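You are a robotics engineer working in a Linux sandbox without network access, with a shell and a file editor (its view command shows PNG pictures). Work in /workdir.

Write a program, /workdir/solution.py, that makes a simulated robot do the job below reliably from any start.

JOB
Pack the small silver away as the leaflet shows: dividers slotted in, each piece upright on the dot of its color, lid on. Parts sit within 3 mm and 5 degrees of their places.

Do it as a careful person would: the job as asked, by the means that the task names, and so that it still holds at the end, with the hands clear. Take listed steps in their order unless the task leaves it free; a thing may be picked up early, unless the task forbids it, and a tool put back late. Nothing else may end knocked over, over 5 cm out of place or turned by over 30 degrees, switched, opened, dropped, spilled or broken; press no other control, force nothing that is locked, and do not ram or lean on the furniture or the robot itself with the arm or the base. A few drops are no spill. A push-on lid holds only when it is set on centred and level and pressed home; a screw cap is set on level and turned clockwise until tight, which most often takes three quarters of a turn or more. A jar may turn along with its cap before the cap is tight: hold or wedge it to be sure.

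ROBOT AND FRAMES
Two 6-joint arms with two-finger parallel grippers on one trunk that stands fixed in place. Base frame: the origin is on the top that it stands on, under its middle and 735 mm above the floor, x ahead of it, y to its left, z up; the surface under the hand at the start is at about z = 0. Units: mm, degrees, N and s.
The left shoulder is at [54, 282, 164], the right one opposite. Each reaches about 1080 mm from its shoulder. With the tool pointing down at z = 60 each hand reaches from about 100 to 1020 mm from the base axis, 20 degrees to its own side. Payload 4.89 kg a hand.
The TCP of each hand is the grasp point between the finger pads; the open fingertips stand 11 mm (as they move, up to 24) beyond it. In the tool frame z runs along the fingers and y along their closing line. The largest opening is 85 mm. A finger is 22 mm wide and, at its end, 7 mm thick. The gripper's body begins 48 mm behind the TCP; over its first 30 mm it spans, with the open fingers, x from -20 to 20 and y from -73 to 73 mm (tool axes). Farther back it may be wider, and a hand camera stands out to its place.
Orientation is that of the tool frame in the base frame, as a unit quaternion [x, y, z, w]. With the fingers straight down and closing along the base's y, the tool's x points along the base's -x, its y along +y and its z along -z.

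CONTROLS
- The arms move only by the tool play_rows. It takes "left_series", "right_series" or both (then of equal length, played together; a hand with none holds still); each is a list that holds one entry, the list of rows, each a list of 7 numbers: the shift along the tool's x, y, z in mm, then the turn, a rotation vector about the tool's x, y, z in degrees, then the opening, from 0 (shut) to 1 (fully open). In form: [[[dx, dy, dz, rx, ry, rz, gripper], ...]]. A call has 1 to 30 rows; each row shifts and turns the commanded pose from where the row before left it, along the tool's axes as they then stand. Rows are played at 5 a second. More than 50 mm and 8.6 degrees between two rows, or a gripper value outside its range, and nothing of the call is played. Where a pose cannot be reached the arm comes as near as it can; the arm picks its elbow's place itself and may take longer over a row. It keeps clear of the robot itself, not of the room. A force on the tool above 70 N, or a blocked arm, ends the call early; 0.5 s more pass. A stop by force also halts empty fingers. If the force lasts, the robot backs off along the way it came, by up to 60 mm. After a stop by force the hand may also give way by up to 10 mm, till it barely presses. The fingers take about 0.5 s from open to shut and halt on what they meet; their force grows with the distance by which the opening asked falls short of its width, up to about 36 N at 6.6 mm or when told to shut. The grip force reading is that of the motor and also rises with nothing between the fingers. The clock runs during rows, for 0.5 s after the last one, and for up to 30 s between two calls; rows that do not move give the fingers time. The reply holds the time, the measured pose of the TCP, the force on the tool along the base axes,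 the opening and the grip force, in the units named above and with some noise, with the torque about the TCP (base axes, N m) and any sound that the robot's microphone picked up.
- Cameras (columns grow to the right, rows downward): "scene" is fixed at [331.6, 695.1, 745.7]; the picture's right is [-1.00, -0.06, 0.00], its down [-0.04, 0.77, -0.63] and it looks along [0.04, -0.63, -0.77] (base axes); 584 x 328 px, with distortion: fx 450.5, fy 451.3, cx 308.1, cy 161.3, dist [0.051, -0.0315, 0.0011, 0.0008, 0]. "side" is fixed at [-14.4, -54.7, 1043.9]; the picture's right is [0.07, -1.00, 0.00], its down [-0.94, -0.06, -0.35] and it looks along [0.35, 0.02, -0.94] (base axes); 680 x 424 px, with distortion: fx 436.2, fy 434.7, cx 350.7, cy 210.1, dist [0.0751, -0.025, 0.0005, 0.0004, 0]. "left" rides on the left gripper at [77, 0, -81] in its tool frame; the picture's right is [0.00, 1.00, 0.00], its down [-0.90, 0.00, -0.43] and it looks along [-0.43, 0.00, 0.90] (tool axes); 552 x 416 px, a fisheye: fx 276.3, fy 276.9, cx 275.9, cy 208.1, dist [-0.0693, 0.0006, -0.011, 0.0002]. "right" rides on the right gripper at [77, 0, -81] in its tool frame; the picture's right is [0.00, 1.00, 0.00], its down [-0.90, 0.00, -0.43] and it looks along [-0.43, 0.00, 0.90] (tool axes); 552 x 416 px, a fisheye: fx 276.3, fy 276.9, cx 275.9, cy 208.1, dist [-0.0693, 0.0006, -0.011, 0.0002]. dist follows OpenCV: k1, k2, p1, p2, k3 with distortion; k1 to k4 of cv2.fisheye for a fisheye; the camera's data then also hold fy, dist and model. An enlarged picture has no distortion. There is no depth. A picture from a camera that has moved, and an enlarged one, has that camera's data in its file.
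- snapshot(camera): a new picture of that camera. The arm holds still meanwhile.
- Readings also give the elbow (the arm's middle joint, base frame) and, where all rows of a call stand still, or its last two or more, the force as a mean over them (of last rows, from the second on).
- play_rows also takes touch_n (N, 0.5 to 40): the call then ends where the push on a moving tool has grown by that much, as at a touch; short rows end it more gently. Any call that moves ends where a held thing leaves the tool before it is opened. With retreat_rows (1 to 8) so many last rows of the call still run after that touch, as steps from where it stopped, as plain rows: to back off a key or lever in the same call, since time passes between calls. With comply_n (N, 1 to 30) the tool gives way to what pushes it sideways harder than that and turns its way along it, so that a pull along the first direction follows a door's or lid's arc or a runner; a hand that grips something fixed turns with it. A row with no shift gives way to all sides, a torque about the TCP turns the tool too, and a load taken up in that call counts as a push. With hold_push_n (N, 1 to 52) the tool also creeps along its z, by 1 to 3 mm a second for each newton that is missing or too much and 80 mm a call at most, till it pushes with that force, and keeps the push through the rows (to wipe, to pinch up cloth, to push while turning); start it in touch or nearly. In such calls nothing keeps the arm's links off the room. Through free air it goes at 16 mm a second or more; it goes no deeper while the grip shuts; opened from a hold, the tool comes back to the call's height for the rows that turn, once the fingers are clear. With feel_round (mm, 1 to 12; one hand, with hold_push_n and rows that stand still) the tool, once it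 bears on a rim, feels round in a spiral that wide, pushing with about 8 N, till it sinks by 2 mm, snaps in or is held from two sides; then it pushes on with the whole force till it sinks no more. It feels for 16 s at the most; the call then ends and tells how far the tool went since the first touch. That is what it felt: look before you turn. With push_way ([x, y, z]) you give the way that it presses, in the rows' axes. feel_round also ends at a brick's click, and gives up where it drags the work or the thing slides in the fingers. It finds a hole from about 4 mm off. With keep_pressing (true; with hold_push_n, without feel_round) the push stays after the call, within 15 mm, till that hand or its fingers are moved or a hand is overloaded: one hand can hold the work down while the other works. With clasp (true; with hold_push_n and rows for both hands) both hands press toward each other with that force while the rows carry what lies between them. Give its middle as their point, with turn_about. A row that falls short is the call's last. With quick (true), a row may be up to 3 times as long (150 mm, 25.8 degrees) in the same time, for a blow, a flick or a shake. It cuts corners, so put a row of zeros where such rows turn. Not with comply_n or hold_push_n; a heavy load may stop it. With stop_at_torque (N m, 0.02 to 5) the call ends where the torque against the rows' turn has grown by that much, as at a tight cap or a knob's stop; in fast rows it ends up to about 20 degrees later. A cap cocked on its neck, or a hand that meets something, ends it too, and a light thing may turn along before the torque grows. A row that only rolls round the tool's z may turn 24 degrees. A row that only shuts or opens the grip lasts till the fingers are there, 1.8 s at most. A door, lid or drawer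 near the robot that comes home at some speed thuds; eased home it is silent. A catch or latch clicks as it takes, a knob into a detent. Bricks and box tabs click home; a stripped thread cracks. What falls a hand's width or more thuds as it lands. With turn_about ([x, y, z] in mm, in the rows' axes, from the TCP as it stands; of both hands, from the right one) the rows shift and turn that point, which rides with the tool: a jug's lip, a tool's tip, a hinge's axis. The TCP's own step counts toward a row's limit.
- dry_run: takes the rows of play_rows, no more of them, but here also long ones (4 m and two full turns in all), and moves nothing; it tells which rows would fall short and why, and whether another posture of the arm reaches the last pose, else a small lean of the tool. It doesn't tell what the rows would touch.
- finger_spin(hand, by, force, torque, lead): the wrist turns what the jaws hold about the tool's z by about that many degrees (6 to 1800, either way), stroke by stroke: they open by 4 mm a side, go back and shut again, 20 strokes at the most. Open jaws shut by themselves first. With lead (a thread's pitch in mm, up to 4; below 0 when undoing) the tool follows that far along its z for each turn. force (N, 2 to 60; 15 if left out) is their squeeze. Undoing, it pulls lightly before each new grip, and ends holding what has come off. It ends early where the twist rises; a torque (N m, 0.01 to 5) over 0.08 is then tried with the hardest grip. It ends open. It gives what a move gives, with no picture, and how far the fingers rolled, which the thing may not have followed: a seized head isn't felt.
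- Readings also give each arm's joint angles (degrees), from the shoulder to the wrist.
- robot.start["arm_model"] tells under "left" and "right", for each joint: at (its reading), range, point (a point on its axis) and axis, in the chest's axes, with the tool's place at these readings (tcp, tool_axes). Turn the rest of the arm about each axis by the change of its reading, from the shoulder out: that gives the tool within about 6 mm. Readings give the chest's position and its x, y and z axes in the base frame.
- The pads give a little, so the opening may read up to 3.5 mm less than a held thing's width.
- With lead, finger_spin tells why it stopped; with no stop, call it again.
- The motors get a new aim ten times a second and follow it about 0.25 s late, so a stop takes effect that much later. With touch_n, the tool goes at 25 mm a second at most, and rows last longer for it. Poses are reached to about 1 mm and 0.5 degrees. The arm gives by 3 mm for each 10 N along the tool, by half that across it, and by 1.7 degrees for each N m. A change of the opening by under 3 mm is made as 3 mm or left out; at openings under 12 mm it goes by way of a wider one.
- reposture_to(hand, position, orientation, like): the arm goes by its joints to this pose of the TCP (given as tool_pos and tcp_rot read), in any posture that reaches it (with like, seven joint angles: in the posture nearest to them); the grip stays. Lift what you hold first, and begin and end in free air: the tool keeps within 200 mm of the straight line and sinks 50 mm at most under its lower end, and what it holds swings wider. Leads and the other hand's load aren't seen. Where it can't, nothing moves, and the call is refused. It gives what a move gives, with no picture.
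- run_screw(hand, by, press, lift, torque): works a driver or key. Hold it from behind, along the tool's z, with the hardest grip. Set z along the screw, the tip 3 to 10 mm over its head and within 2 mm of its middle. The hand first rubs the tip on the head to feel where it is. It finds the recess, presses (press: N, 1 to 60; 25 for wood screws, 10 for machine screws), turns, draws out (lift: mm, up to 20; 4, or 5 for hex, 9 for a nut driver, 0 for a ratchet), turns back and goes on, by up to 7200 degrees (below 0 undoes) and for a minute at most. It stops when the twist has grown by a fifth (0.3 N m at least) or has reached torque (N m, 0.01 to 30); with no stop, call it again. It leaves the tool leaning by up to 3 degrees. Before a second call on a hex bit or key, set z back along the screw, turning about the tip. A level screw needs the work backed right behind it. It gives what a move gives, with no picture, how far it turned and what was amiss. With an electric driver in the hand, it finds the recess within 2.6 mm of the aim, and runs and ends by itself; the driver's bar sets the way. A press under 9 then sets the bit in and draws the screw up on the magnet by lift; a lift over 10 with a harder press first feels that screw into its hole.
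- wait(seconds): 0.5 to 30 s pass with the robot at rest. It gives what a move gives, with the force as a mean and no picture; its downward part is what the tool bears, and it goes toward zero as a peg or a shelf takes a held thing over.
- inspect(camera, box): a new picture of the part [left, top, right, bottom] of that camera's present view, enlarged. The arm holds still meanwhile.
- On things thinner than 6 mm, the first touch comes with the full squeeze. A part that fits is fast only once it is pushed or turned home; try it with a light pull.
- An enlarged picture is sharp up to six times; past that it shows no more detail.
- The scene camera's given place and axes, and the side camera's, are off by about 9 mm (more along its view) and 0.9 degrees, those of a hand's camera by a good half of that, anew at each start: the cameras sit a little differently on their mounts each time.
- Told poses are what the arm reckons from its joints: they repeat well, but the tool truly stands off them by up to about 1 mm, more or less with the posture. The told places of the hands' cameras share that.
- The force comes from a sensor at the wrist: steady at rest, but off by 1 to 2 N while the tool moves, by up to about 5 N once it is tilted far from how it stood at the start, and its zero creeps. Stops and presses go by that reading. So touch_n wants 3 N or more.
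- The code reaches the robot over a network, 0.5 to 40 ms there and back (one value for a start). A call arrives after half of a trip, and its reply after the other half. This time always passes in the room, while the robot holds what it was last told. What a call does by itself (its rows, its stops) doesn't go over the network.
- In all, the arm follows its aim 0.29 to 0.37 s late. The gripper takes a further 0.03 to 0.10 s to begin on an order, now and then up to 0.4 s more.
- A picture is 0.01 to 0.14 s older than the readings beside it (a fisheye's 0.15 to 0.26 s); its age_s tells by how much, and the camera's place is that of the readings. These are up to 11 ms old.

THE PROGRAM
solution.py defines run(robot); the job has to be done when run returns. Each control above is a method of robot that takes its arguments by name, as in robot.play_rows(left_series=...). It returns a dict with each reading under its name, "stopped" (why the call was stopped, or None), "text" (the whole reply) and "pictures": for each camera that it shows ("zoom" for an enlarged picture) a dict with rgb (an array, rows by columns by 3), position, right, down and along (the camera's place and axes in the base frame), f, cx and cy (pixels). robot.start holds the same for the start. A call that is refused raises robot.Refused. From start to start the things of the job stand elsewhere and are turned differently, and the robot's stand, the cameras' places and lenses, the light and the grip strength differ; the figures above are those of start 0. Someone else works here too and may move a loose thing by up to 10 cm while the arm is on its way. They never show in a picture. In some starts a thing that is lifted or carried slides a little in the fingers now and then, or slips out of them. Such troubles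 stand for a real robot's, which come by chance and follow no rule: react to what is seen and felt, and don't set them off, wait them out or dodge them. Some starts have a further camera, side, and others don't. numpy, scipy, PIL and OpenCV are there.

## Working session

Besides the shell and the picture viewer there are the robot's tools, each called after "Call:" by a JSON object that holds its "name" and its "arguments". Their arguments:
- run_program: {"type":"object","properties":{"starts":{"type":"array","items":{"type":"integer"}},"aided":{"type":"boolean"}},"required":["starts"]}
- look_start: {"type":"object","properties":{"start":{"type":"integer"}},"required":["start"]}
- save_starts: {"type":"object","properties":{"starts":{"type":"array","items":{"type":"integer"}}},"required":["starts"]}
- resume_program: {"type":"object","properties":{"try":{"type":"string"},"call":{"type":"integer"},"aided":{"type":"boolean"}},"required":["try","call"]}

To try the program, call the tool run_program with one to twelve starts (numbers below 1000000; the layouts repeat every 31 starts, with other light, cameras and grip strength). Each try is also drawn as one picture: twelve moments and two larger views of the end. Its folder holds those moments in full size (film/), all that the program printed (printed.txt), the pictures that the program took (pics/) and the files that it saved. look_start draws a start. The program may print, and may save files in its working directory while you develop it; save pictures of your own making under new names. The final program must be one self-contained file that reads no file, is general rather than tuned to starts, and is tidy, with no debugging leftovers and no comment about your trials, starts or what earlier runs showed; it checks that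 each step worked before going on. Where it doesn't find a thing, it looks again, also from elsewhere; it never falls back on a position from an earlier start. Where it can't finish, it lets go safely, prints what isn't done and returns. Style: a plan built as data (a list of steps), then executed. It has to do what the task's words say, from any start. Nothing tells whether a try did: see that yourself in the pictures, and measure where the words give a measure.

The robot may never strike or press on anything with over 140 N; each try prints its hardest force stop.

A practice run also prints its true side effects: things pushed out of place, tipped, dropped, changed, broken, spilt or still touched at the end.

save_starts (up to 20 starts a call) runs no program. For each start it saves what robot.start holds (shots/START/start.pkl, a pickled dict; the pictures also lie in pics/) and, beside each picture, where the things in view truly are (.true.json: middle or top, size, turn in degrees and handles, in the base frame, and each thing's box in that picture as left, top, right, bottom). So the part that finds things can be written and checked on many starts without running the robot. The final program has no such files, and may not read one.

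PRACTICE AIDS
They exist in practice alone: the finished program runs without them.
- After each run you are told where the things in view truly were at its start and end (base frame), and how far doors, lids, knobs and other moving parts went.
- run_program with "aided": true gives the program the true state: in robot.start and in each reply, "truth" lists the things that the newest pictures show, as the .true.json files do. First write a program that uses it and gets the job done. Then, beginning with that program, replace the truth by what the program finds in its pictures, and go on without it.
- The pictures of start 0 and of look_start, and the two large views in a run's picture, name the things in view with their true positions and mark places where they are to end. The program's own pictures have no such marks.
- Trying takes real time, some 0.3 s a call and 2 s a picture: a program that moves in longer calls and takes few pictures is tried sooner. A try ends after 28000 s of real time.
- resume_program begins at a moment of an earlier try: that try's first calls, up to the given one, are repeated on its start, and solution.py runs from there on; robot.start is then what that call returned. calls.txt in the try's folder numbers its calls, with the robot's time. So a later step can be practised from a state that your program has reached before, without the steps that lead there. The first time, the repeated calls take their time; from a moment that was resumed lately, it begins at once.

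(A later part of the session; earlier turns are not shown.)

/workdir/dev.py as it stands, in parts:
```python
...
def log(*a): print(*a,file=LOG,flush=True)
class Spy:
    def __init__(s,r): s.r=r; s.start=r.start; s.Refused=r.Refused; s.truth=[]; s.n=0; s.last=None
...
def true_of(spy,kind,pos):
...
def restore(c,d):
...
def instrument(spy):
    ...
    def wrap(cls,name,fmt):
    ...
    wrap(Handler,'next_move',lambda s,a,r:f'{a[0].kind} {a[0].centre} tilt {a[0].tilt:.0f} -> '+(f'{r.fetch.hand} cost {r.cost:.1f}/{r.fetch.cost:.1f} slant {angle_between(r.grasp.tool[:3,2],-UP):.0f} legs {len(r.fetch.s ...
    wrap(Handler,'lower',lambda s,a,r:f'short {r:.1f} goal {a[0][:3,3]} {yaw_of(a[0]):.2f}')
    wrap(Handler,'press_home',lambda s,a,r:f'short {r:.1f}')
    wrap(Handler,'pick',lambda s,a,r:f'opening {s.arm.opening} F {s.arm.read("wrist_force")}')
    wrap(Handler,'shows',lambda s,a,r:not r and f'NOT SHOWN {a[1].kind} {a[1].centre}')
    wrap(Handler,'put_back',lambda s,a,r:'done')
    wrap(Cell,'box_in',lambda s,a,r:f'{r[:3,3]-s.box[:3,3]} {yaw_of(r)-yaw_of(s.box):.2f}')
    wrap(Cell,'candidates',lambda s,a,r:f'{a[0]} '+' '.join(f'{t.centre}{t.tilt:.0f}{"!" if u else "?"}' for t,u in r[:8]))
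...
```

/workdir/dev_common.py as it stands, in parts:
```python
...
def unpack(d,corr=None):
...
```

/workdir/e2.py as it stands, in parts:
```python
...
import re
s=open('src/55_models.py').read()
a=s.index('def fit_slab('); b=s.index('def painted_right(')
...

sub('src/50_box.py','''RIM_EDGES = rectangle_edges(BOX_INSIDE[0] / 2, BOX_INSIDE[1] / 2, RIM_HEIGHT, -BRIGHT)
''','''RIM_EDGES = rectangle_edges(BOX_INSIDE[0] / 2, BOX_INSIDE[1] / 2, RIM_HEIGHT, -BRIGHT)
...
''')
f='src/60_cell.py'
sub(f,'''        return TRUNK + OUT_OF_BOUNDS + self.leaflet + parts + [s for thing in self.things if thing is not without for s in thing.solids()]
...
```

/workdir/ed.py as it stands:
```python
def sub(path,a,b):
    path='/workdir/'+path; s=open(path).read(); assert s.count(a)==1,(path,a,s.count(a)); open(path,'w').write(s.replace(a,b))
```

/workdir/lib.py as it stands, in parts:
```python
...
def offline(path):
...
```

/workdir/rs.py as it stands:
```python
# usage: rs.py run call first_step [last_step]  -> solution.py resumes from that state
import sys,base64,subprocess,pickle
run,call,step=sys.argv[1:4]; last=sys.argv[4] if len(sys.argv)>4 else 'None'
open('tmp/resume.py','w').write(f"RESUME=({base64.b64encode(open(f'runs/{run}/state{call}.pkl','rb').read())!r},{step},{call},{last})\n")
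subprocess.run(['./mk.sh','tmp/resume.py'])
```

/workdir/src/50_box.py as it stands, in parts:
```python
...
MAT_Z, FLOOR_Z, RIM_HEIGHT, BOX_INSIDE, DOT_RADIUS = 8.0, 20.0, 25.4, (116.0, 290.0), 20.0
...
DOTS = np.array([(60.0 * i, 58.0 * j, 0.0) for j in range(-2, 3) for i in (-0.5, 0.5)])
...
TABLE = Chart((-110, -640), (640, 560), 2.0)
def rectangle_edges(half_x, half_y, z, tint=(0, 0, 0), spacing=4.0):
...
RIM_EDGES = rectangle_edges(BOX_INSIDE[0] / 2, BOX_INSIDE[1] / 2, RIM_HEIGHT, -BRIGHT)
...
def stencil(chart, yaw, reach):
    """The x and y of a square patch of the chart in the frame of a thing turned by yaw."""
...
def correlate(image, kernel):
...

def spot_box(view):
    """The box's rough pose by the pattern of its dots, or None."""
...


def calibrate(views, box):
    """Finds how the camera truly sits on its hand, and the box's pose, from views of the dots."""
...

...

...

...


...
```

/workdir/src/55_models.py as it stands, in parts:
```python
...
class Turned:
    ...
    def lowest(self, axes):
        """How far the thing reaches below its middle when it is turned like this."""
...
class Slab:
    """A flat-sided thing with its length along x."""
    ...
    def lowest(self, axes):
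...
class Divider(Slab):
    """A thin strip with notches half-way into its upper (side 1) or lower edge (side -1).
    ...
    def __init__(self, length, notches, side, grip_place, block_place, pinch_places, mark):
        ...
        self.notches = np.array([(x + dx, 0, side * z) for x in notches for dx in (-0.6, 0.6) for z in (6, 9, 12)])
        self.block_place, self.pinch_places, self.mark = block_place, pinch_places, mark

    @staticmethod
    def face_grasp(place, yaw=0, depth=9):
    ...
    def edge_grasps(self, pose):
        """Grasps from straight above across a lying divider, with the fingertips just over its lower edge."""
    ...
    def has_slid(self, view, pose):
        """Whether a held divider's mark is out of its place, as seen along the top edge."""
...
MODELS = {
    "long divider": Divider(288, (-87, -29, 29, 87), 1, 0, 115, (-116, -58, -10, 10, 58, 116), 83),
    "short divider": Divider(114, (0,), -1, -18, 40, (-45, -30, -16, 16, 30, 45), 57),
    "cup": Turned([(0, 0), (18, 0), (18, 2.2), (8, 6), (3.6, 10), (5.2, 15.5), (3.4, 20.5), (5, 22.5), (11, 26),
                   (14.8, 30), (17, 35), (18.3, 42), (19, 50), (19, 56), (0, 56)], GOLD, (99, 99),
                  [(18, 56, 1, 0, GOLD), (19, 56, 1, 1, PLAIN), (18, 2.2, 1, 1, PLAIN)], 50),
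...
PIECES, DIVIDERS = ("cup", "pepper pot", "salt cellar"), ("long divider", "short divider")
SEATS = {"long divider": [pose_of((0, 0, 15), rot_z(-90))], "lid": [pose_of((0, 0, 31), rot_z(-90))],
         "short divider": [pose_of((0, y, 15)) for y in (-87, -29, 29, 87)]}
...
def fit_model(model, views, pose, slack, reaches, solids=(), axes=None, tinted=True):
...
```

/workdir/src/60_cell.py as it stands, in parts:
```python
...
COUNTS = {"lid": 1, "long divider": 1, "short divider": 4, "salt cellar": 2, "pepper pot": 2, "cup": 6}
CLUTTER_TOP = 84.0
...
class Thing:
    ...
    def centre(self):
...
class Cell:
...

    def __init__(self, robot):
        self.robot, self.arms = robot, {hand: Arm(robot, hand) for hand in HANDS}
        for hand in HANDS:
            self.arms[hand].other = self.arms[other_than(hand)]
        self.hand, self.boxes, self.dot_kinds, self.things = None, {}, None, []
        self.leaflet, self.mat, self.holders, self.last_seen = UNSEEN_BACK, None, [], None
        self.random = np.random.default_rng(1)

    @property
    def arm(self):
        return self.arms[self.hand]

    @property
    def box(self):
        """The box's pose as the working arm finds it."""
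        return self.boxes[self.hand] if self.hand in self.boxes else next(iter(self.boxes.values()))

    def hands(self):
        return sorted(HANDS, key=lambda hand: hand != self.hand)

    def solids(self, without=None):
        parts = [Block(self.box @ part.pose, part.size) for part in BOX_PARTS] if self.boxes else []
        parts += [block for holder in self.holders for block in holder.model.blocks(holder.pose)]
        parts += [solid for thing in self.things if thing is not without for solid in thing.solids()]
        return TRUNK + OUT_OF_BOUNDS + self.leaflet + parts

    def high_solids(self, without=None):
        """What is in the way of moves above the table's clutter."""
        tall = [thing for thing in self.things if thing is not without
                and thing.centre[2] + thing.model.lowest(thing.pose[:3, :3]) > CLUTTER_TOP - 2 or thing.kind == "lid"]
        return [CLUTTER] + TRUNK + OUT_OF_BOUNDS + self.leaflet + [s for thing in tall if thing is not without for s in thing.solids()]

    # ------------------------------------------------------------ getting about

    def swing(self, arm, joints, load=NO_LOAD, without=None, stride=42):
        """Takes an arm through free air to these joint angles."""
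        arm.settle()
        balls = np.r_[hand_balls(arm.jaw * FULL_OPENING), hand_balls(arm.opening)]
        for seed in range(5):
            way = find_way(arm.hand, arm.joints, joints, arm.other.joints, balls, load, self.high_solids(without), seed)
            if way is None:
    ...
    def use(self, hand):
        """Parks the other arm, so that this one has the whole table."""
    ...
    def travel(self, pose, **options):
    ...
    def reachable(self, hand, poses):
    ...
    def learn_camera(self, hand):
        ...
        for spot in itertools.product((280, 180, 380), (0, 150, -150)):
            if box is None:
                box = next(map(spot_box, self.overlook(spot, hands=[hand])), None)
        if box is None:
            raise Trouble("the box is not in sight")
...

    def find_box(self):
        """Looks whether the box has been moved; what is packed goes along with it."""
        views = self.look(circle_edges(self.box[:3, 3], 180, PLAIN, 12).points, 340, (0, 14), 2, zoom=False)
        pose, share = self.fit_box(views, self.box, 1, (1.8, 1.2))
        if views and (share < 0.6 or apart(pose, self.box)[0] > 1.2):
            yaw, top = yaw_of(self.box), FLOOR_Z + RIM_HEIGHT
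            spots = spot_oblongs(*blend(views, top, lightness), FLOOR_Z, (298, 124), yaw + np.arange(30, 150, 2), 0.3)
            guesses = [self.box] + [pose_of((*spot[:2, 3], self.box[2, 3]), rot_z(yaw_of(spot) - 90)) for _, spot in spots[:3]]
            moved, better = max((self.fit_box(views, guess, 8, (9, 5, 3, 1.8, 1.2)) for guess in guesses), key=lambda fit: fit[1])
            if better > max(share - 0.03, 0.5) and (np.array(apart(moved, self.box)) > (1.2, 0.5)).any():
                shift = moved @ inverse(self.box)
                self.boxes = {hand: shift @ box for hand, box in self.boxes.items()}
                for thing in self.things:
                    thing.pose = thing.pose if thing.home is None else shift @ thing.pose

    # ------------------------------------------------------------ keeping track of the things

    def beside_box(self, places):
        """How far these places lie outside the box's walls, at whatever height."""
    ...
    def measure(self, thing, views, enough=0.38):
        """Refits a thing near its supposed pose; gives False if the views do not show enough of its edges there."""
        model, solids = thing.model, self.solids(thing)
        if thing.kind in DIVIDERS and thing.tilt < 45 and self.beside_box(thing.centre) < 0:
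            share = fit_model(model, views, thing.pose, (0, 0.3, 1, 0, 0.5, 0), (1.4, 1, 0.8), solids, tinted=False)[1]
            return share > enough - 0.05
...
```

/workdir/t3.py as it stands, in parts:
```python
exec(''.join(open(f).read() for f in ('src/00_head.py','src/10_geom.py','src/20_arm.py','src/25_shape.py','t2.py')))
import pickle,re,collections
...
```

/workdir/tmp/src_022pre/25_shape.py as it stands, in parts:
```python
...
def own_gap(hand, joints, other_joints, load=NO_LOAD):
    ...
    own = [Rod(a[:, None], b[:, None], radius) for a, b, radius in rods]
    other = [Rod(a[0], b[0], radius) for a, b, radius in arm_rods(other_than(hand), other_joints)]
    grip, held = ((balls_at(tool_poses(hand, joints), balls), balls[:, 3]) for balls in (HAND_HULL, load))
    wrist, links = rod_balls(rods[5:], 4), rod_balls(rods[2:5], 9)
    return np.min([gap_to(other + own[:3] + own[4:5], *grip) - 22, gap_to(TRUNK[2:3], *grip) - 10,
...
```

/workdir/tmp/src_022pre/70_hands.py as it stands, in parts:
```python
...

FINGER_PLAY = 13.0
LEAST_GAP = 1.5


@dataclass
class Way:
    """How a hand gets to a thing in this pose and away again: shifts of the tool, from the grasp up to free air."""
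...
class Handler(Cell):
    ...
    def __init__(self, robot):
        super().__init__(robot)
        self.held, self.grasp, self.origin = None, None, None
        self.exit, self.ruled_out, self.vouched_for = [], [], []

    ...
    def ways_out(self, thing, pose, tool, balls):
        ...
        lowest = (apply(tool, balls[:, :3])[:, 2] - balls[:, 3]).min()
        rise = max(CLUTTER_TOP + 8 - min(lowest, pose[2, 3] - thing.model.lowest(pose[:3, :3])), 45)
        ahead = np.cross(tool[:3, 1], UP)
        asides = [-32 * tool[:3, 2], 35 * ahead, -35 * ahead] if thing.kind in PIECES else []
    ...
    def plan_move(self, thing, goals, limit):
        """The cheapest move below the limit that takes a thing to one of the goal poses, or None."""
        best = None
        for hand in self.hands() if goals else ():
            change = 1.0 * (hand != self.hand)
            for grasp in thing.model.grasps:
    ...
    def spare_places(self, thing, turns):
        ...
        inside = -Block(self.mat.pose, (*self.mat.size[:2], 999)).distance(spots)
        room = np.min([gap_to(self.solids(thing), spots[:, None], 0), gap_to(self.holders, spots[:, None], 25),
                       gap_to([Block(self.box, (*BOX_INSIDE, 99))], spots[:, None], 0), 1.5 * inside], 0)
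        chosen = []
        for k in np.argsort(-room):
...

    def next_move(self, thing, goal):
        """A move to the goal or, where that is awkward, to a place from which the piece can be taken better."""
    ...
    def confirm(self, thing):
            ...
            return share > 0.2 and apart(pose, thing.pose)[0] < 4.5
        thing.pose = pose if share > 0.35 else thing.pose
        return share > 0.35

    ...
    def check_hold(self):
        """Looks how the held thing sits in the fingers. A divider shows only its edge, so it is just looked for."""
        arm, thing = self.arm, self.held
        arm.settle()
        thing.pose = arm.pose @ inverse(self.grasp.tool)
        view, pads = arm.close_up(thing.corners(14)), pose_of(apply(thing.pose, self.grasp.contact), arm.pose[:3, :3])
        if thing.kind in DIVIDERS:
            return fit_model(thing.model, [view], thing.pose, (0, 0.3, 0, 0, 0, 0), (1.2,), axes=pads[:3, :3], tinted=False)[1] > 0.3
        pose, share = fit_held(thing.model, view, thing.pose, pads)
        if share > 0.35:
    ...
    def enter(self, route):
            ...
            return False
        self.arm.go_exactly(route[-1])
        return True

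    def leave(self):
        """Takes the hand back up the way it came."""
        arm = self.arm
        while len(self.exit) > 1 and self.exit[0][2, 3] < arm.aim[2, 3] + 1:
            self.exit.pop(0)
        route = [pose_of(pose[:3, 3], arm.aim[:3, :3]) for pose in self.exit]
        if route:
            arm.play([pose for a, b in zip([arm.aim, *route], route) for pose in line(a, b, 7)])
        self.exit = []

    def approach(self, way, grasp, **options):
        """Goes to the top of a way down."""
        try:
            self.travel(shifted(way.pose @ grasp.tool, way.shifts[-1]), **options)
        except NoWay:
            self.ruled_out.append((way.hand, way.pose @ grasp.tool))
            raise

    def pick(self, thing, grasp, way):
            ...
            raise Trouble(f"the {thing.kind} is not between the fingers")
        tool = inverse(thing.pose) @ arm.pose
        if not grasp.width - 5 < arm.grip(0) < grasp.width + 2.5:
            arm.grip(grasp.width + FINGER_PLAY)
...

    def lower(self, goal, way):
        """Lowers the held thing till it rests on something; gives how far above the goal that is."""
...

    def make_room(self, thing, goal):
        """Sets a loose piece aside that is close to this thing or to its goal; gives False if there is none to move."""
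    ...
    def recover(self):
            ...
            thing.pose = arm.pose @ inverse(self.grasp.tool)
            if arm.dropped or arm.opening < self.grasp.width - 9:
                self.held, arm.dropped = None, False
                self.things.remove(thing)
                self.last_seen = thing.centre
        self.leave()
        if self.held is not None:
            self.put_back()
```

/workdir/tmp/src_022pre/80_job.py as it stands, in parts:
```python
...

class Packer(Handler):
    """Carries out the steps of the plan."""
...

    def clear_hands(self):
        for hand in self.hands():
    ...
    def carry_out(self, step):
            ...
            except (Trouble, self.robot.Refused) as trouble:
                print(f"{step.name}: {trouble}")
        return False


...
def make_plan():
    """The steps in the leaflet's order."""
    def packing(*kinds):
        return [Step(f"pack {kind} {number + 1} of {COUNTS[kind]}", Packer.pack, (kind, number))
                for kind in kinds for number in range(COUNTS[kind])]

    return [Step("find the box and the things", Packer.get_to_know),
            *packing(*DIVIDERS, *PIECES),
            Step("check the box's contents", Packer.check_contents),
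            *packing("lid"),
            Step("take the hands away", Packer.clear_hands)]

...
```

```bash
cd /workdir && cat > e3.py <<'EOF'
from ed import sub
f='src/50_box.py'
s=open(f).read()
a=s.index('def spot_box('); b=s.index('def calibrate(')
s=s[:a]+'''def floor_pattern(x, y):
    """Which of these places belong to the empty box's floor, and which are pale."""
    return (np.abs(x) < 52) & (np.abs(y) < 139), np.min([np.hypot(x - dot[0], y - dot[1]) for dot in DOTS], 0) > DOT_RADIUS


def rim_pattern(x, y):
    """Which of these places lie on or just outside the box's rim, and which are pale."""
    out = np.maximum(np.abs(x) - BOX_INSIDE[0] / 2, np.abs(y) - BOX_INSIDE[1] / 2)
    return (out > -1) & (out < 11), out < 5


def spot_box(view, pattern, height, yaws):
    """The box's rough pose by a pattern at this height above its floor, or None."""
    colours, shown = TABLE.lay_out(view, FLOOR_Z + height)
    pale = np.log(colours.min(2) + 10)
    pale = np.clip(pale - cv2.GaussianBlur(pale, (0, 0), 20 / TABLE.step), -0.25, 0.25) * shown
    best = (0.55, None)
    for yaw in yaws:
        inside, light = pattern(*stencil(TABLE, yaw, 175))
        kernel = (light - light[inside].mean()) * inside
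        score = correlate(pale, kernel) / np.sqrt((correlate(pale ** 2, inside) + 10) * (kernel ** 2).sum())
        row, column = np.unravel_index(score.argmax(), score.shape)
        if score[row, column] > best[0]:
            best = (score[row, column], pose_of(TABLE.place(column, row, FLOOR_Z), rot_z(yaw)))
    return best[1]


'''+s[b:]
open(f,'w').write(s)
f='src/60_cell.py'
sub(f,'''            if box is None:
                box = next(map(spot_box, self.overlook(spot, hands=[hand])), None)
''','''            for view in self.overlook(spot, hands=[hand]) if box is None else ():
                box = spot_box(view, floor_pattern, 0, range(-88, 92, 4))
''')
s=open(f).read()
a=s.index('    def find_box('); b=s.index('    # ------------------------------------------------------------ keeping track')
s=s[:a]+'''    def find_box(self):
        """Looks whether the box has been moved; what is packed goes along with it."""
        guess = self.box
        for _ in range(3):
            views = self.look(apply(guess, RIM_EDGES.points), 290, (0, 14), 3)
            pose, share = self.fit_box(views, guess, 6, (7, 4, 1.8, 1.2))
            if share > 0.55:
                break
            for view in self.overlook(self.box[:2, 3] + self.random.uniform(-40, 40, 2)):
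                spot = spot_box(view, rim_pattern, RIM_HEIGHT, yaw_of(self.box) + np.arange(-50, 51, 2))
                guess = guess if spot is None else shifted(spot, (self.box[2, 3] - FLOOR_Z) * UP)
        if share > 0.55 and (np.array(apart(pose, self.box)) > (1.0, 0.4)).any():
            shift = pose @ inverse(self.box)
            self.boxes = {hand: shift @ box for hand, box in self.boxes.items()}
            for thing in self.things:
                thing.pose = thing.pose if thing.home is None else shift @ thing.pose

'''+s[b:]
open(f,'w').write(s)

# ---- other hand as an obstacle
sub('src/25_shape.py','''    other = [Rod(a[0], b[0], radius) for a, b, radius in arm_rods(other_than(hand), other_joints)]
''','''    other = [Rod(a[0], b[0], radius) for a, b, radius in arm_rods(other_than(hand), other_joints)]
    other.append(Rod(*apply(tool_poses(other_than(hand), other_joints)[0], [(0, 0, -200), (0, 0, -60)]), 55))
''')

# ---- hands
f='src/70_hands.py'
sub(f,'''FINGER_PLAY = 13.0
LEAST_GAP = 1.5
''','''FINGER_PLAY = 13.0
LEAST_GAP = 1.5
ENTRY_HEIGHT = 34.0
PROBES = np.array([(0, 0, 0), (0.8, 0, 0), (-0.8, 0, 0), (0, 0.7, 0), (0, -0.7, 0)])
PASSING_PLACE = (340, 0, 170)
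''')
sub(f,'''        self.held, self.grasp, self.origin = None, None, None
''','''        self.held, self.grasp, self.origin, self.free_force = None, None, None, 0.0
''')
sub(f,'''        rise = max(CLUTTER_TOP + 8 - min(lowest, pose[2, 3] - thing.model.lowest(pose[:3, :3])), 45)
''','''        bottom = pose[2, 3] - thing.model.lowest(pose[:3, :3]) - 0.2 * thing.model.radius * (thing.kind not in PIECES)
        rise = max(CLUTTER_TOP + 8 - min(lowest, bottom), 45)
''')
sub(f,'''        room = np.min([gap_to(self.solids(thing), spots[:, None], 0), gap_to(self.holders, spots[:, None], 25),
                       gap_to([Block(self.box, (*BOX_INSIDE, 99))], spots[:, None], 0), 1.5 * inside], 0)
''','''        racks = [solid for holder in self.holders for solid in holder.solids()]
        room = np.min([gap_to(self.solids(thing), spots[:, None], 0), gap_to(racks, spots[:, None], 33),
                       self.beside_box(spots), 1.5 * inside], 0)
''')
sub(f,'''    def next_move(self, thing, goal):''','''    def free_holders(self, thing):
        """The poses in which a divider could stand in a holder."""
        solids = [solid for other in self.things if other is not thing for solid in other.solids()]
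        return [holder.pose for holder in self.holders if holder.kind == thing.kind
                and gap_to(solids, balls_at(holder.pose[None], thing.model.balls), 0)[0] > 5]

    def plan_passing(self, thing):
        """How to take a lying divider by its edges and pass it to the other hand, which can stand it in a holder.

        Gives the first hand's grasp and way, the divider's pose as it is passed, and the second hand's grasp."""
        model, plans = thing.model, []
        for hand, side in zip(HANDS, (1, -1)):
            taker = other_than(hand)
            pinches = [(pinch, self.best_way(hand, thing, [thing.pose], pinch, 45)) for pinch in model.edge_grasps(thing.pose)]
            grasps = [model.face_grasp(place, yaw, 5) for place in model.pinch_places for yaw in (0, 180)]
            grasps = [(grasp, self.best_way(taker, thing, self.free_holders(thing), grasp, 45)) for grasp in grasps]
            for (pinch, fetch), (grasp, bring), symmetry in itertools.product(pinches, grasps, model.symmetries):
                pose, span = pose_of(PASSING_PLACE, rot_x(45 * side)) @ symmetry, abs(pinch.contact[0] - grasp.contact[0])
                if fetch and bring and span > 55 and (pose @ pinch.tool)[2, 2] < -0.2:
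                    if all(self.reachable(h, (pose @ g.tool)[None])[1][0] for h, g in ((hand, pinch), (taker, grasp))):
                        plans.append((fetch.cost + bring.cost + abs(span - 90) / 12, pinch, fetch, pose, grasp))
        if not plans:
            raise Trouble(f"no way to take the lying {thing.kind}")
        return min(plans, key=lambda plan: plan[0])[1:]

    def next_move(self, thing, goal):''')
sub(f,'''        """Looks how the held thing sits in the fingers. A divider shows only its edge, so it is just looked for."""
        arm, thing = self.arm, self.held
        arm.settle()
        thing.pose = arm.pose @ inverse(self.grasp.tool)
        view, pads = arm.close_up(thing.corners(14)), pose_of(apply(thing.pose, self.grasp.contact), arm.pose[:3, :3])
        if thing.kind in DIVIDERS:
            return fit_model(thing.model, [view], thing.pose, (0, 0.3, 0, 0, 0, 0), (1.2,), axes=pads[:3, :3], tinted=False)[1] > 0.3
''','''        """Looks how the held thing sits in the fingers; False if that can't be told, or if a divider has slid."""
        arm, thing = self.arm, self.held
        arm.settle()
        thing.pose = arm.pose @ inverse(self.grasp.tool)
        if thing.kind in DIVIDERS:
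            mark = apply(thing.pose, (thing.model.mark - 6, 0, thing.model.height / 2))
            return not thing.model.has_slid(arm.close_up(ball_points(mark, 30)), thing.pose)
        view, pads = arm.close_up(thing.corners(14)), pose_of(apply(thing.pose, self.grasp.contact), arm.pose[:3, :3])
''')
sub(f,'''        self.arm.go_exactly(route[-1])
        return True

    def leave(self):
        """Takes the hand back up the way it came."""
        arm = self.arm
''','''        self.arm.go_exactly(route[-1])
        self.free_force = self.arm.read("wrist_force")[2]
        return True

    def pull_free(self):
        """Lifts a divider or the lid off the box; if the box comes along, sets it down again and lets go."""
        arm, thing, start = self.arm, self.held, self.arm.aim
        arm.slide(shifted(start, (ENTRY_HEIGHT - 2) * UP), stride=4)
        arm.settle()
        if self.free_force - arm.read("wrist_force")[2] > (5 if thing.kind == "lid" else 1.3):
            arm.slide(start, stride=1.5, touch_n=8)
            self.let_go()
            raise Trouble(f"the {thing.kind} sticks to the box")

    def leave(self):
        """Takes the hand back up the way it came."""
        arm, thing = self.arm, self.held
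        if self.exit and thing is not None and thing.kind not in PIECES and self.beside_box(thing.centre) < 0:
            self.pull_free()
''')
sub(f,'''        tool = inverse(thing.pose) @ arm.pose
        if not grasp.width - 5''','''        if thing.kind in DIVIDERS and thing.tilt > 45 and arm.slide(shifted(arm.aim, -9 * UP), stride=0.8, touch_n=4):
            arm.go_exactly(shifted(arm.aim, (fingertip(grasp.width) - fingertip(arm.opening)) * UP))
        tool = inverse(thing.pose) @ arm.pose
        if not grasp.width - 5''')
s=open(f).read()
a=s.index('    def lower(self'); b=s.index('    def make_room(')
s=s[:a]+'''    def short_of(self, goal):
        """How far the held thing is above its goal."""
        return self.arm.pose[2, 3] - (goal @ self.grasp.tool)[2, 3]

    def come_down(self, goal, way, height):
        """Takes the held thing down to this height above its goal. Gives False if it touches something before."""
        tool = goal @ self.grasp.tool
        return self.enter([shifted(tool, shift) for shift in way.shifts[:0:-1] if shift[2] > height] + [shifted(tool, height * UP)])

    def lower(self, way):
        """Lowers the held thing till it rests on something."""
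        height, stride = (4, 1) if self.held.kind in PIECES else (ENTRY_HEIGHT, 1.5)
        if self.come_down(way.pose, way, height):
            self.arm.slide(shifted(way.pose @ self.grasp.tool, -12 * UP), stride=stride, touch_n=5)

    def press_home(self, goal, force, leeway):
        """Presses the held thing down, and feels about if it stays more than the leeway above its goal."""
        arm, tool = self.arm, goal @ self.grasp.tool
        for width in (0, 1.2, 2.6):
            if width:
                start = pose_of((*tool[:2, 3], arm.aim[2, 3]), tool[:3, :3])
                spiral = [width * np.sin(np.radians(turn / 4)) * heading(turn) for turn in np.linspace(0, 720, 28)]
                arm.play([shifted(start, offset) for offset in spiral], hold_push_n=7)
            arm.play([arm.aim] * 8, hold_push_n=force)
            if self.short_of(goal) < leeway:
                return

    def slot_in(self, way):
        """Lowers a divider into its slots, trying a little to each side where it catches."""
        arm = self.arm
        box, share = self.fit_box([arm.close_up(apply(self.box, RIM_EDGES.points))], self.box, 1, (1.8, 1.2))
        if share < 0.35:
            raise Trouble("the box is not where it was")
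        goal = box @ inverse(self.box) @ way.pose
        if not (self.come_down(goal, way, ENTRY_HEIGHT) and self.check_hold()):
            raise Trouble(f"the {self.held.kind} has slid in the fingers")
        for probe in PROBES:
            tool = goal @ pose_of(probe) @ self.grasp.tool
            arm.go_exactly(shifted(tool, ENTRY_HEIGHT * UP))
            arm.slide(shifted(tool, -6 * UP), stride=1.4, touch_n=4)
            if self.short_of(goal) < 11:
                return

    def let_go(self):
        self.held.pose = self.arm.pose @ inverse(self.grasp.tool)
        self.arm.grip(self.grasp.width + FINGER_PLAY)
        self.held = None
        self.leave()

    def put(self, goals):
        """Sets the held thing down in one of the goal poses."""
        thing = self.held
        for _ in range(3):
            way, before = self.bring(goals), self.grasp
            if not self.check_hold():
                raise Trouble(f"the {thing.kind} has slid in the fingers")
            if (np.array(apart(before.tool, self.grasp.tool)) < (4, 5)).all():
                break
        if thing.kind in DIVIDERS:
            self.slot_in(way)
        else:
            self.lower(way)
        if thing.kind == "lid":
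            self.press_home(way.pose, 28, 11)
        if self.short_of(way.pose) > 12:
            raise Trouble(f"the {thing.kind} does not go down")
        self.let_go()
        thing.pose = way.pose

    def put_back(self):
        """Gets rid of the held thing: a divider in a holder, a piece on a free spot, else where it came from."""
        thing, choices = self.held, []
        if thing.kind in DIVIDERS:
            choices = [self.free_holders(thing)]
        else:
            self.check_hold()
        if thing.kind in PIECES:
            hanging = [turn @ DOWN @ self.grasp.tool[:3, :3].T for turn in attitudes((0, 45))]
            choices = [self.spare_places(thing, [LEVEL]), self.spare_places(thing, attitudes((90, 45))),
                       [shifted(pose, 10 * UP) for pose in self.spare_places(thing, hanging)]]
        way = self.bring(next((goals for goals in choices if self.best_way(self.hand, thing, goals, self.grasp, 30)), [self.origin]))
        self.lower(way)
        if thing.kind in DIVIDERS and way.pose[2, 2] > 0.9:
            self.press_home(way.pose, 14, 2)
        self.let_go()
        thing.pose = thing.pose if thing.kind in PIECES else way.pose

    def stand_up(self, thing):
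        """Gets a lying divider back into a holder."""
        pinch, fetch, pose, grasp = self.plan_passing(thing)
        self.pick(thing, pinch, fetch)
        giver, taker = self.arm, self.arm.other
        self.travel(pose @ self.grasp.tool, load=placed(inverse(self.grasp.tool), thing.model.balls), without=thing, stride=25)
        giver.go_exactly(pose @ self.grasp.tool)
        thing.pose, back = pose, pose_of((0, 0, -110))
        taker.set_jaw(36)
        self.swing(taker, solve_joints(taker.hand, pose @ grasp.tool @ back, POSTURE)[0])
        taker.settle()
        try:
            arrived = not taker.slide(pose @ grasp.tool, stride=4, touch_n=5)
            if not (arrived and 1 < taker.grip(0) < 12):
                raise Trouble(f"the {taker.hand} hand missed the {thing.kind}")
            self.hand, self.grasp = taker.hand, grasp
        finally:
            empty = self.arm.other
            empty.grip(FULL_OPENING / 2)
            empty.slide(empty.aim @ back, stride=8)
        self.use(taker.hand)
        self.put_back()

    def feel_ends(self, thing):
        """Presses a divider that stands in the box down at both ends, with shut fingers; gives how high each is."""
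        model = thing.model
        way = min(filter(None, (self.best_way(hand, thing, [thing.pose], model.grasps[0]) for hand in self.hands())),
                  key=lambda way: way.cost + 9 * (way.hand != self.hand), default=None)
        if way is None:
            raise Trouble(f"no way to the {thing.kind}")
        arm, heights = self.use(way.hand), []
        arm.set_jaw(0)
        for place in model.press_places:
            tool = thing.pose @ pose_of((place, 3, model.height / 2 + fingertip(0)), way.pose[:3, :3].T @ thing.pose[:3, :3] @ DOWN)
            self.travel(shifted(tool, 46 * UP))
            self.exit = [arm.aim]
            if arm.slide(shifted(tool, -9 * UP), stride=2, touch_n=5):
                arm.play([arm.aim] * 6, hold_push_n=14)
            heights.append(arm.pose[2, 3] - tool[2, 3])
            self.leave()
        return heights

'''+s[b:]
open(f,'w').write(s)
sub(f,'''        best = None
        for hand in self.hands() if goals else ():
''','''        best = None
        for hand in self.hands():
''')
sub(f,'''        model, solids = thing.model, self.solids(thing)
        poses = np.concatenate([pose @ model.symmetries for pose in poses])
''','''        model, solids = thing.model, self.solids(thing)
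        poses = np.reshape([pose @ model.symmetries for pose in poses], (-1, 4, 4))
''')
sub(f,'''            if arm.dropped or arm.opening < self.grasp.width - 9:
                self.held, arm.dropped = None, False
                self.things.remove(thing)
                self.last_seen = thing.centre
        self.leave()
        if self.held is not None:
            self.put_back()
''','''            if arm.dropped or arm.opening < max(self.grasp.width - 9, 1):
                self.held, arm.dropped = None, False
                self.things.remove(thing)
                self.last_seen = thing.centre
        self.leave()
        if self.held is not None:
            self.use(self.hand)
            self.put_back()
''')
sub('src/55_models.py','''        self.block_place, self.pinch_places, self.mark = block_place, pinch_places, mark
''','''        self.block_place, self.pinch_places, self.mark = block_place, pinch_places, mark
        self.press_places = (25 - length / 2, length / 2 - 25)
''')

# ---- job
f='src/80_job.py'
s=open(f).read()
a=s.index('    def __init__(self, robot):'); b=s.index('    def clear_hands(')
s=s[:a]+'''    def __init__(self, robot):
        super().__init__(robot)
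        self.upset = False

    def home_of(self, kind, number):
        """A place in the box's frame."""
        if kind in PIECES:
            dots = [dot for dot, taker in zip(DOTS, self.dot_kinds) if taker == kind]
            return pose_of(dots[number] + MODELS[kind].height / 2 * UP)
        return SEATS[kind][number]

    def off_place(self, thing, goal):
        """A thing's shift from its goal, and the turn as far as that matters."""
        turns = [apart(goal @ symmetry, thing.pose)[1] for symmetry in Slab.symmetries]
        return (inverse(goal) @ thing.pose)[:3, 3], thing.tilt if thing.kind in PIECES else min(turns)

    def looks_in_place(self, thing, goal):
        shift, turn = self.off_place(thing, goal)
        return np.linalg.norm(shift) < ALLOWED_SHIFT and turn < ALLOWED_TURN

    def feels_in_place(self, thing, goal):
        """Whether a divider is in its slots and, once pressed, stands on the box's floor at both ends."""
        shift, turn = self.off_place(thing, goal)
        if np.linalg.norm(shift[:2]) > 4 or turn > 15:
            return False
        thing.pose = goal
        heights = self.feel_ends(thing)
        if min(heights) < -5:
            self.lose(thing)
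        if max(heights) > 2.5:
            slope = np.diff(heights)[0] / np.diff(thing.model.press_places)[0]
            thing.pose = nudged(goal, (0, 0, np.mean(heights), 0, -np.degrees(np.arctan(slope)), 0))
        return max(heights) <= 2.5

    def is_in_place(self, thing, goal):
        """Checks where a thing is: a divider in the box by touch, anything else by sight."""
        if thing.kind in DIVIDERS and self.feels_in_place(thing, goal):
            return True
        if not self.examine(thing):
            self.lose(thing)
        return thing.kind not in DIVIDERS and self.looks_in_place(thing, goal)

    def choose(self, kind, home):
        """The thing to put in this place: the one that is there already, else the nearest, one that lies last."""
        free = [thing for thing in self.things if thing.kind == kind and (thing.home is None or np.allclose(thing.home, home))]
        return min(free, key=lambda thing: apart(thing.pose, self.box @ home)[0] + 300 * (thing.tilt > 8) * (thing.centre[2] < 40))

    def catch_up(self):
        """After a mishap, looks for the box and for whatever has gone missing."""
        if self.upset:
            self.find_box()
            self.upset = False
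        self.find_missing()

    def pack(self, kind, number):
        """Gets a thing of this kind into its place and sees that it is there."""
        self.catch_up()
        home = self.home_of(kind, number)
        thing, goal = self.choose(kind, home), self.box @ home
        for _ in range(7):
            if self.is_in_place(thing, goal):
                thing.home = home
                return
            if kind in DIVIDERS and thing.tilt > 45:
                self.stand_up(thing)
                continue
            move = self.next_move(thing, goal)
            if (move is None or move.cost > 22) and self.make_room(thing, goal):
                continue
            if move is None:
                raise Trouble(f"no way to take the {kind}")
            self.pick(thing, move.grasp, move.fetch)
            self.put(move.goals)
        raise Trouble(f"the {kind} does not stay in its place")

    def check_pieces(self):
        """Looks at the pieces in the box once more and puts right those that are not on their dots."""
        self.find_box()
        wrong = []
        for side in (-1, 1):
            corners = apply(self.box, rectangle_edges(62, 78, 25).points + (0, 72 * side, 0))
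            views = self.look(corners, 250, (14, 26), 3)
            for kind, number in places_for(*PIECES):
                home = self.home_of(kind, number)
                thing = self.choose(kind, home)
                if side * (home[1, 3] + 1) > 0 and not (self.measure(thing, views) and self.looks_in_place(thing, self.box @ home)):
                    wrong.append((kind, number))
        for kind, number in wrong:
            self.pack(kind, number)

    def close_box(self):
        self.catch_up()
        if self.beside_box(self.choose("lid", SEATS["lid"][0]).centre) > 50:
            self.check_pieces()
        self.pack("lid", 0)

'''+s[b:]
open(f,'w').write(s)
sub(f,'''                print(f"{step.name}: {trouble}")
''','''                print(f"{step.name}: {trouble}")
                self.upset = True
''')
sub(f,'''    def packing(*kinds):
        return [Step(f"pack {kind} {number + 1} of {COUNTS[kind]}", Packer.pack, (kind, number))
                for kind in kinds for number in range(COUNTS[kind])]

    return [Step("find the box and the things", Packer.get_to_know),
            *packing(*DIVIDERS, *PIECES),
            Step("check the box's contents", Packer.check_contents),
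            *packing("lid"),
''','''    return [Step("find the box and the things", Packer.get_to_know),
            *[Step(f"pack {kind} {number + 1} of {COUNTS[kind]}", Packer.pack, (kind, number))
              for kind, number in places_for(*DIVIDERS, *PIECES)],
            Step("check the pieces and put the lid on", Packer.close_box),
''')
sub(f,'''class Packer(Handler):''','''def places_for(*kinds):
    return [(kind, number) for kind in kinds for number in range(COUNTS[kind])]


class Packer(Handler):''')

s=open('dev.py').read()
s=s.replace("""    wrap(Handler,'lower',lambda s,a,r:f'short {r:.1f} goal {a[0][:3,3]} {yaw_of(a[0]):.2f}')
    wrap(Handler,'press_home',lambda s,a,r:f'short {r:.1f}')
""","""    for nm in ('lower','slot_in'): wrap(Handler,nm,lambda s,a,r:f'short {s.short_of(a[0].pose):.1f} goal {a[0].pose[:3,3]} {yaw_of(a[0].pose):.2f}')
    wrap(Handler,'press_home',lambda s,a,r:f'short {s.short_of(a[0]):.1f}')
    wrap(Handler,'feel_ends',lambda s,a,r:f'{np.array(r)}')
    wrap(Handler,'pull_free',lambda s,a,r:f'free {s.free_force} now {s.arm.read("wrist_force")}')
    wrap(Handler,'plan_passing',lambda s,a,r:f'{r[1].hand} pinch {r[0].contact} w {r[0].width:.1f} cost {r[1].cost:.1f} take {r[3].contact}')
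    wrap(Handler,'stand_up',lambda s,a,r:'done')
    wrap(Cell,'find_box',lambda s,a,r:f'{s.box[:3,3]} {yaw_of(s.box):.2f}')
    hs=Divider.has_slid
    def slid(m,view,pose):
        r=hs(m,view,pose); cnt[0]+=1; view.num=len(seen); seen[view.num]=1; pickle.dump(pack(view),open(f'view{view.num}.pkl','wb'))
        kind=[k for k,x in MODELS.items() if x is m][0]; t=true_of(spy,kind,pose[:3,3])
        pickle.dump(dict(views=[view.num],kind=kind,pose=pose,out=pose,truth=t,solids=[],who='slid'),open(f'fit{cnt[0]}.pkl','wb'))
        log(f'  fit{cnt[0]} c{spy.n} has_slid {r}',f'err={np.round(pose[:3,3]-t["centre"],1)} ttilt={t.get("tilt")}' if t else ''); return r
    Divider.has_slid=slid
""")
s=s.replace("""    wrap(Cell,'box_in',lambda s,a,r:f'{r[:3,3]-s.box[:3,3]} {yaw_of(r)-yaw_of(s.box):.2f}')""","""    wrap(Cell,'fit_box',lambda s,a,r:f'{r[0][:3,3]-s.box[:3,3]} {yaw_of(r[0])-yaw_of(s.box):.2f} sh={r[1]:.2f}')""")
open('dev.py','w').write(s)
EOF
python3 e3.py && cat > t20.py <<'EOF'
from lib import *
import time
D=pickle.load(open('runs/021_start15/stock3.pkl','rb')); views=[unpack(v) for v in D['views']]
c=offline('runs/021_start15/state322.pkl'); restore(c,D['state'])
c.things=[t for t in c.things if t.kind!='short divider']
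t=Thing('short divider',pose_of((384.3,285.3,9.5),rot_z(-4.7)@rot_x(90))); c.things.append(t)
print(c.best_way('left',t,[],t.model.grasps[0]))
for pose in (t.pose,t.pose@pose_of(axes=rot_y(180)),t.pose@pose_of(axes=rot_z(180)),pose_of((240,290,15.5),rot_x(66)),pose_of((240,318,21.5),rot_z(10)@rot_x(90))):
    t.pose=pose; t0=time.time(); pinch,fetch,pose,grasp=c.plan_passing(t); print(fetch.hand,pinch.contact,round(pinch.width,1),round(fetch.cost,1),grasp.contact,time.time()-t0)
    for h,g in ((fetch.hand,pinch),(other_than(fetch.hand),grasp)): print('   ',h,solve_joints(h,pose@g.tool,POSTURE).round(),(pose@g.tool)[:3,3].round())
    qa=solve_joints(fetch.hand,pose@pinch.tool,POSTURE); h=other_than(fetch.hand)
    print('   gap',own_gap(h,solve_joints(h,pose@grasp.tool@pose_of((0,0,-110)),POSTURE),qa[0]), gap_to([Rod(b[:3],b[:3],b[3]) for b in placed(pose@pinch.tool,hand_balls(30))],placed(pose@grasp.tool,hand_balls(36))[None,:,:3],hand_balls(36)[:,3]))
EOF
python3 t20.py
```

```text
None
left [16  0  0] 30.0 2.1 [-45   0   5] 0.9591085910797119
    left [[ 17.  -6. 136. 147.  47.  23.]] [356.  18. 188.]
    right [[  21.  -12.  143.  150.   49. -152.]] [295. -17. 187.]
   gap [nan] [32.06]
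left [-16   0   0] 30.0 2.1 [45  0  5] 0.9604349136352539
    left [[  19.   -9.  140.  148.   48. -154.]] [324.  18. 188.]
    right [[ 16.  -2. 133. 146.  47.  22.]] [385. -17. 187.]
   gap [60.95] [32.06]
left [-16   0   0] 30.0 2.1 [45  0  5] 0.7479445934295654
    left [[ 17.  -6. 136. 147.  47.  23.]] [356.  18. 188.]
    right [[  21.  -12.  143.  150.   49. -152.]] [295. -17. 187.]
   gap [nan] [32.06]
right [16  0  0] 28.6 4.2 [-45   0   5] 0.5416908264160156
    right [[  32.   -6.  125.  131.   72. -146.]] [324.  -7. 188.]
    left [[ 16.  -2. 133. 146.  47.  22.]] [385.  17. 187.]
   gap [29.16] [27.26]
right [45  0  0] 30.0 0.9 [-16   0   5] 0.8220586776733398
    right [[  21.  -13.  143.  150.   49. -152.]] [295. -18. 188.]
    left [[ 17.  -6. 136. 147.  47.  24.]] [356.  17. 187.]
   gap [60.95] [32.06]
```

```bash
cd /workdir && cat > e4.py <<'EOF'
from ed import sub
f='src/70_hands.py'
sub(f,'''PASSING_PLACE = (340, 0, 170)
''','''PASSING_PLACE, PASSING_BACK = (340, 0, 170), pose_of((0, 0, -110))
''')
sub(f,'''                    if all(self.reachable(h, (pose @ g.tool)[None])[1][0] for h, g in ((hand, pinch), (taker, grasp))):
                        plans.append((fetch.cost + bring.cost + abs(span - 90) / 12, pinch, fetch, pose, grasp))
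''','''                    joints, fine = zip(*[self.reachable(who, np.array([tool, tool @ PASSING_BACK]))
                                         for who, tool in ((hand, pose @ pinch.tool), (taker, pose @ grasp.tool))])
                    if np.all(fine):
                        cost = fetch.cost + bring.cost + abs(span - 90) / 12 + np.abs(joints)[..., 5].sum() / 150
                        plans.append((cost, pinch, fetch, pose, grasp))
''')
sub(f,'''        thing.pose, back = pose, pose_of((0, 0, -110))
''','''        thing.pose = pose
''')
sub(f,'pose @ grasp.tool @ back, POSTURE','pose @ grasp.tool @ PASSING_BACK, POSTURE')
sub(f,'empty.aim @ back,','empty.aim @ PASSING_BACK,')
EOF
python3 e4.py && python3 t20.py; cat runs/021_start15/calls.txt | sed -n 318,326p; python3 rs.py 021_start15 322 1 6; grep -c "" solution.py
```

```text
None
left [16  0  0] 30.0 2.1 [-45   0   5] 0.8020720481872559
    left [[ 17.  -6. 136. 147.  47.  23.]] [356.  18. 188.]
    right [[ 21. -12. 143. 150.  49.  28.]] [295. -17. 187.]
   gap [60.95] [32.06]
right [-16   0   0] 30.0 2.3 [45  0  5] 0.7988371849060059
    right [[ 17.  -6. 136. 147.  47.  23.]] [356. -18. 188.]
    left [[ 21. -12. 143. 150.  49.  28.]] [295.  17. 187.]
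   gap [60.95] [32.06]
left [-16   0   0] 30.0 2.1 [45  0  5] 0.8047587871551514
    left [[ 17.  -6. 136. 147.  47.  23.]] [356.  18. 188.]
    right [[ 21. -12. 143. 150.  49.  28.]] [295. -17. 187.]
   gap [60.95] [32.06]
right [16  0  0] 28.6 4.4 [-45   0   5] 0.7594246864318848
    right [[ 32.  -6. 125. 131.  72.  34.]] [324.  -7. 188.]
    left [[ 16.  -2. 133. 146.  47.  22.]] [385.  17. 187.]
   gap [29.16] [26.69]
left [45  0  0] 30.0 0.8 [-16   0   5] 1.2145841121673584
    left [[ 16.  -2. 133. 146.  47.  22.]] [385.  18. 188.]
    right [[ 19.  -9. 140. 149.  48.  26.]] [324. -17. 187.]
   gap [60.95] [32.06]
318 498.2 s play_rows
319 500.3 s play_rows
320 501.4 s wait
321 501.4 s inspect
322 504.6 s play_rows
323 505.8 s wait
324 507.5 s play_rows
325 508.5 s wait
326 508.5 s snapshot
2390
```

Call:
{"name": "resume_program", "arguments": {"try": "021_start15", "call": 322, "aided": true}}

```text
start 15: the program ran to its end; ended at 1073 s after 370 calls; force stops 0; side effects: none; picture: runs/022_start15/film.png
truly, at the start (base frame, mm): long divider middle [315.0, 257.0, 23.0], turned 0.0 degrees; short divider middle [240.0, 317.0, 23.0], turned 0.0 degrees; short divider middle [240.0, 377.0, 23.0], turned 0.0 degrees; short divider middle [390.0, 317.0, 23.0], turned 0.0 degrees; short divider middle [390.0, 377.0, 23.0], turned 0.0 degrees; salt cellar middle [217.0, -244.0, 32.0], turned -40.0 degrees; cordial cup middle [81.0, -92.0, 28.0], turned -168.0 degrees; cordial cup middle [428.0, -327.0, 36.0], turned -135.0 degrees; cordial cup middle [351.0, -158.0, 36.0], turned -90.0 degrees; pepper pot middle [139.0, -225.0, 32.0], turned -9.0 degrees; pepper pot middle [314.0, -344.0, 36.0], turned 71.0 degrees; cordial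 cup middle [109.0, -285.0, 18.0], turned 79.0 degrees; cordial cup middle [248.0, -312.0, 36.0], turned -141.0 degrees; cordial cup middle [222.0, -143.0, 36.0], turned 11.0 degrees; salt cellar middle [425.0, -178.0, 32.0], turned -135.0 degrees; storage box lid middle [403.0, 47.0, 52.0], turned -90.0 degrees
truly, at the end (base frame, mm): long divider middle [236.0, 47.0, 35.0], turned -90.0 degrees; short divider middle [235.0, -39.0, 35.0], turned 0.0 degrees; short divider middle [236.0, 18.0, 35.0], turned 0.0 degrees; short divider middle [237.0, 134.0, 35.0], turned -180.0 degrees; short divider middle [236.0, 77.0, 35.0], turned 0.0 degrees; salt cellar middle [217.0, -244.0, 32.0], turned -41.0 degrees; cordial cup middle [81.0, -92.0, 28.0], turned -168.0 degrees; cordial cup middle [428.0, -327.0, 36.0], turned -135.0 degrees; cordial cup middle [351.0, -158.0, 36.0], turned -90.0 degrees; pepper pot middle [139.0, -225.0, 32.0], turned -9.0 degrees; pepper pot middle [314.0, -344.0, 36.0], turned 71.0 degrees; cordial cup middle [109.0, -285.0, 18.0], turned 79.0 degrees; cordial cup middle [248.0, -312.0, 36.0], turned -141.0 degrees; cordial cup middle [222.0, -143.0, 36.0], turned 11.0 degrees; salt cellar middle [425.0, -178.0, 32.0], turned -135.0 degrees; storage box lid middle [403.0, 47.0, 52.0], turned -90.0 degrees
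pack short divider 2 of 4: a short divider is not where it was
The box is packed and its lid is on.
```

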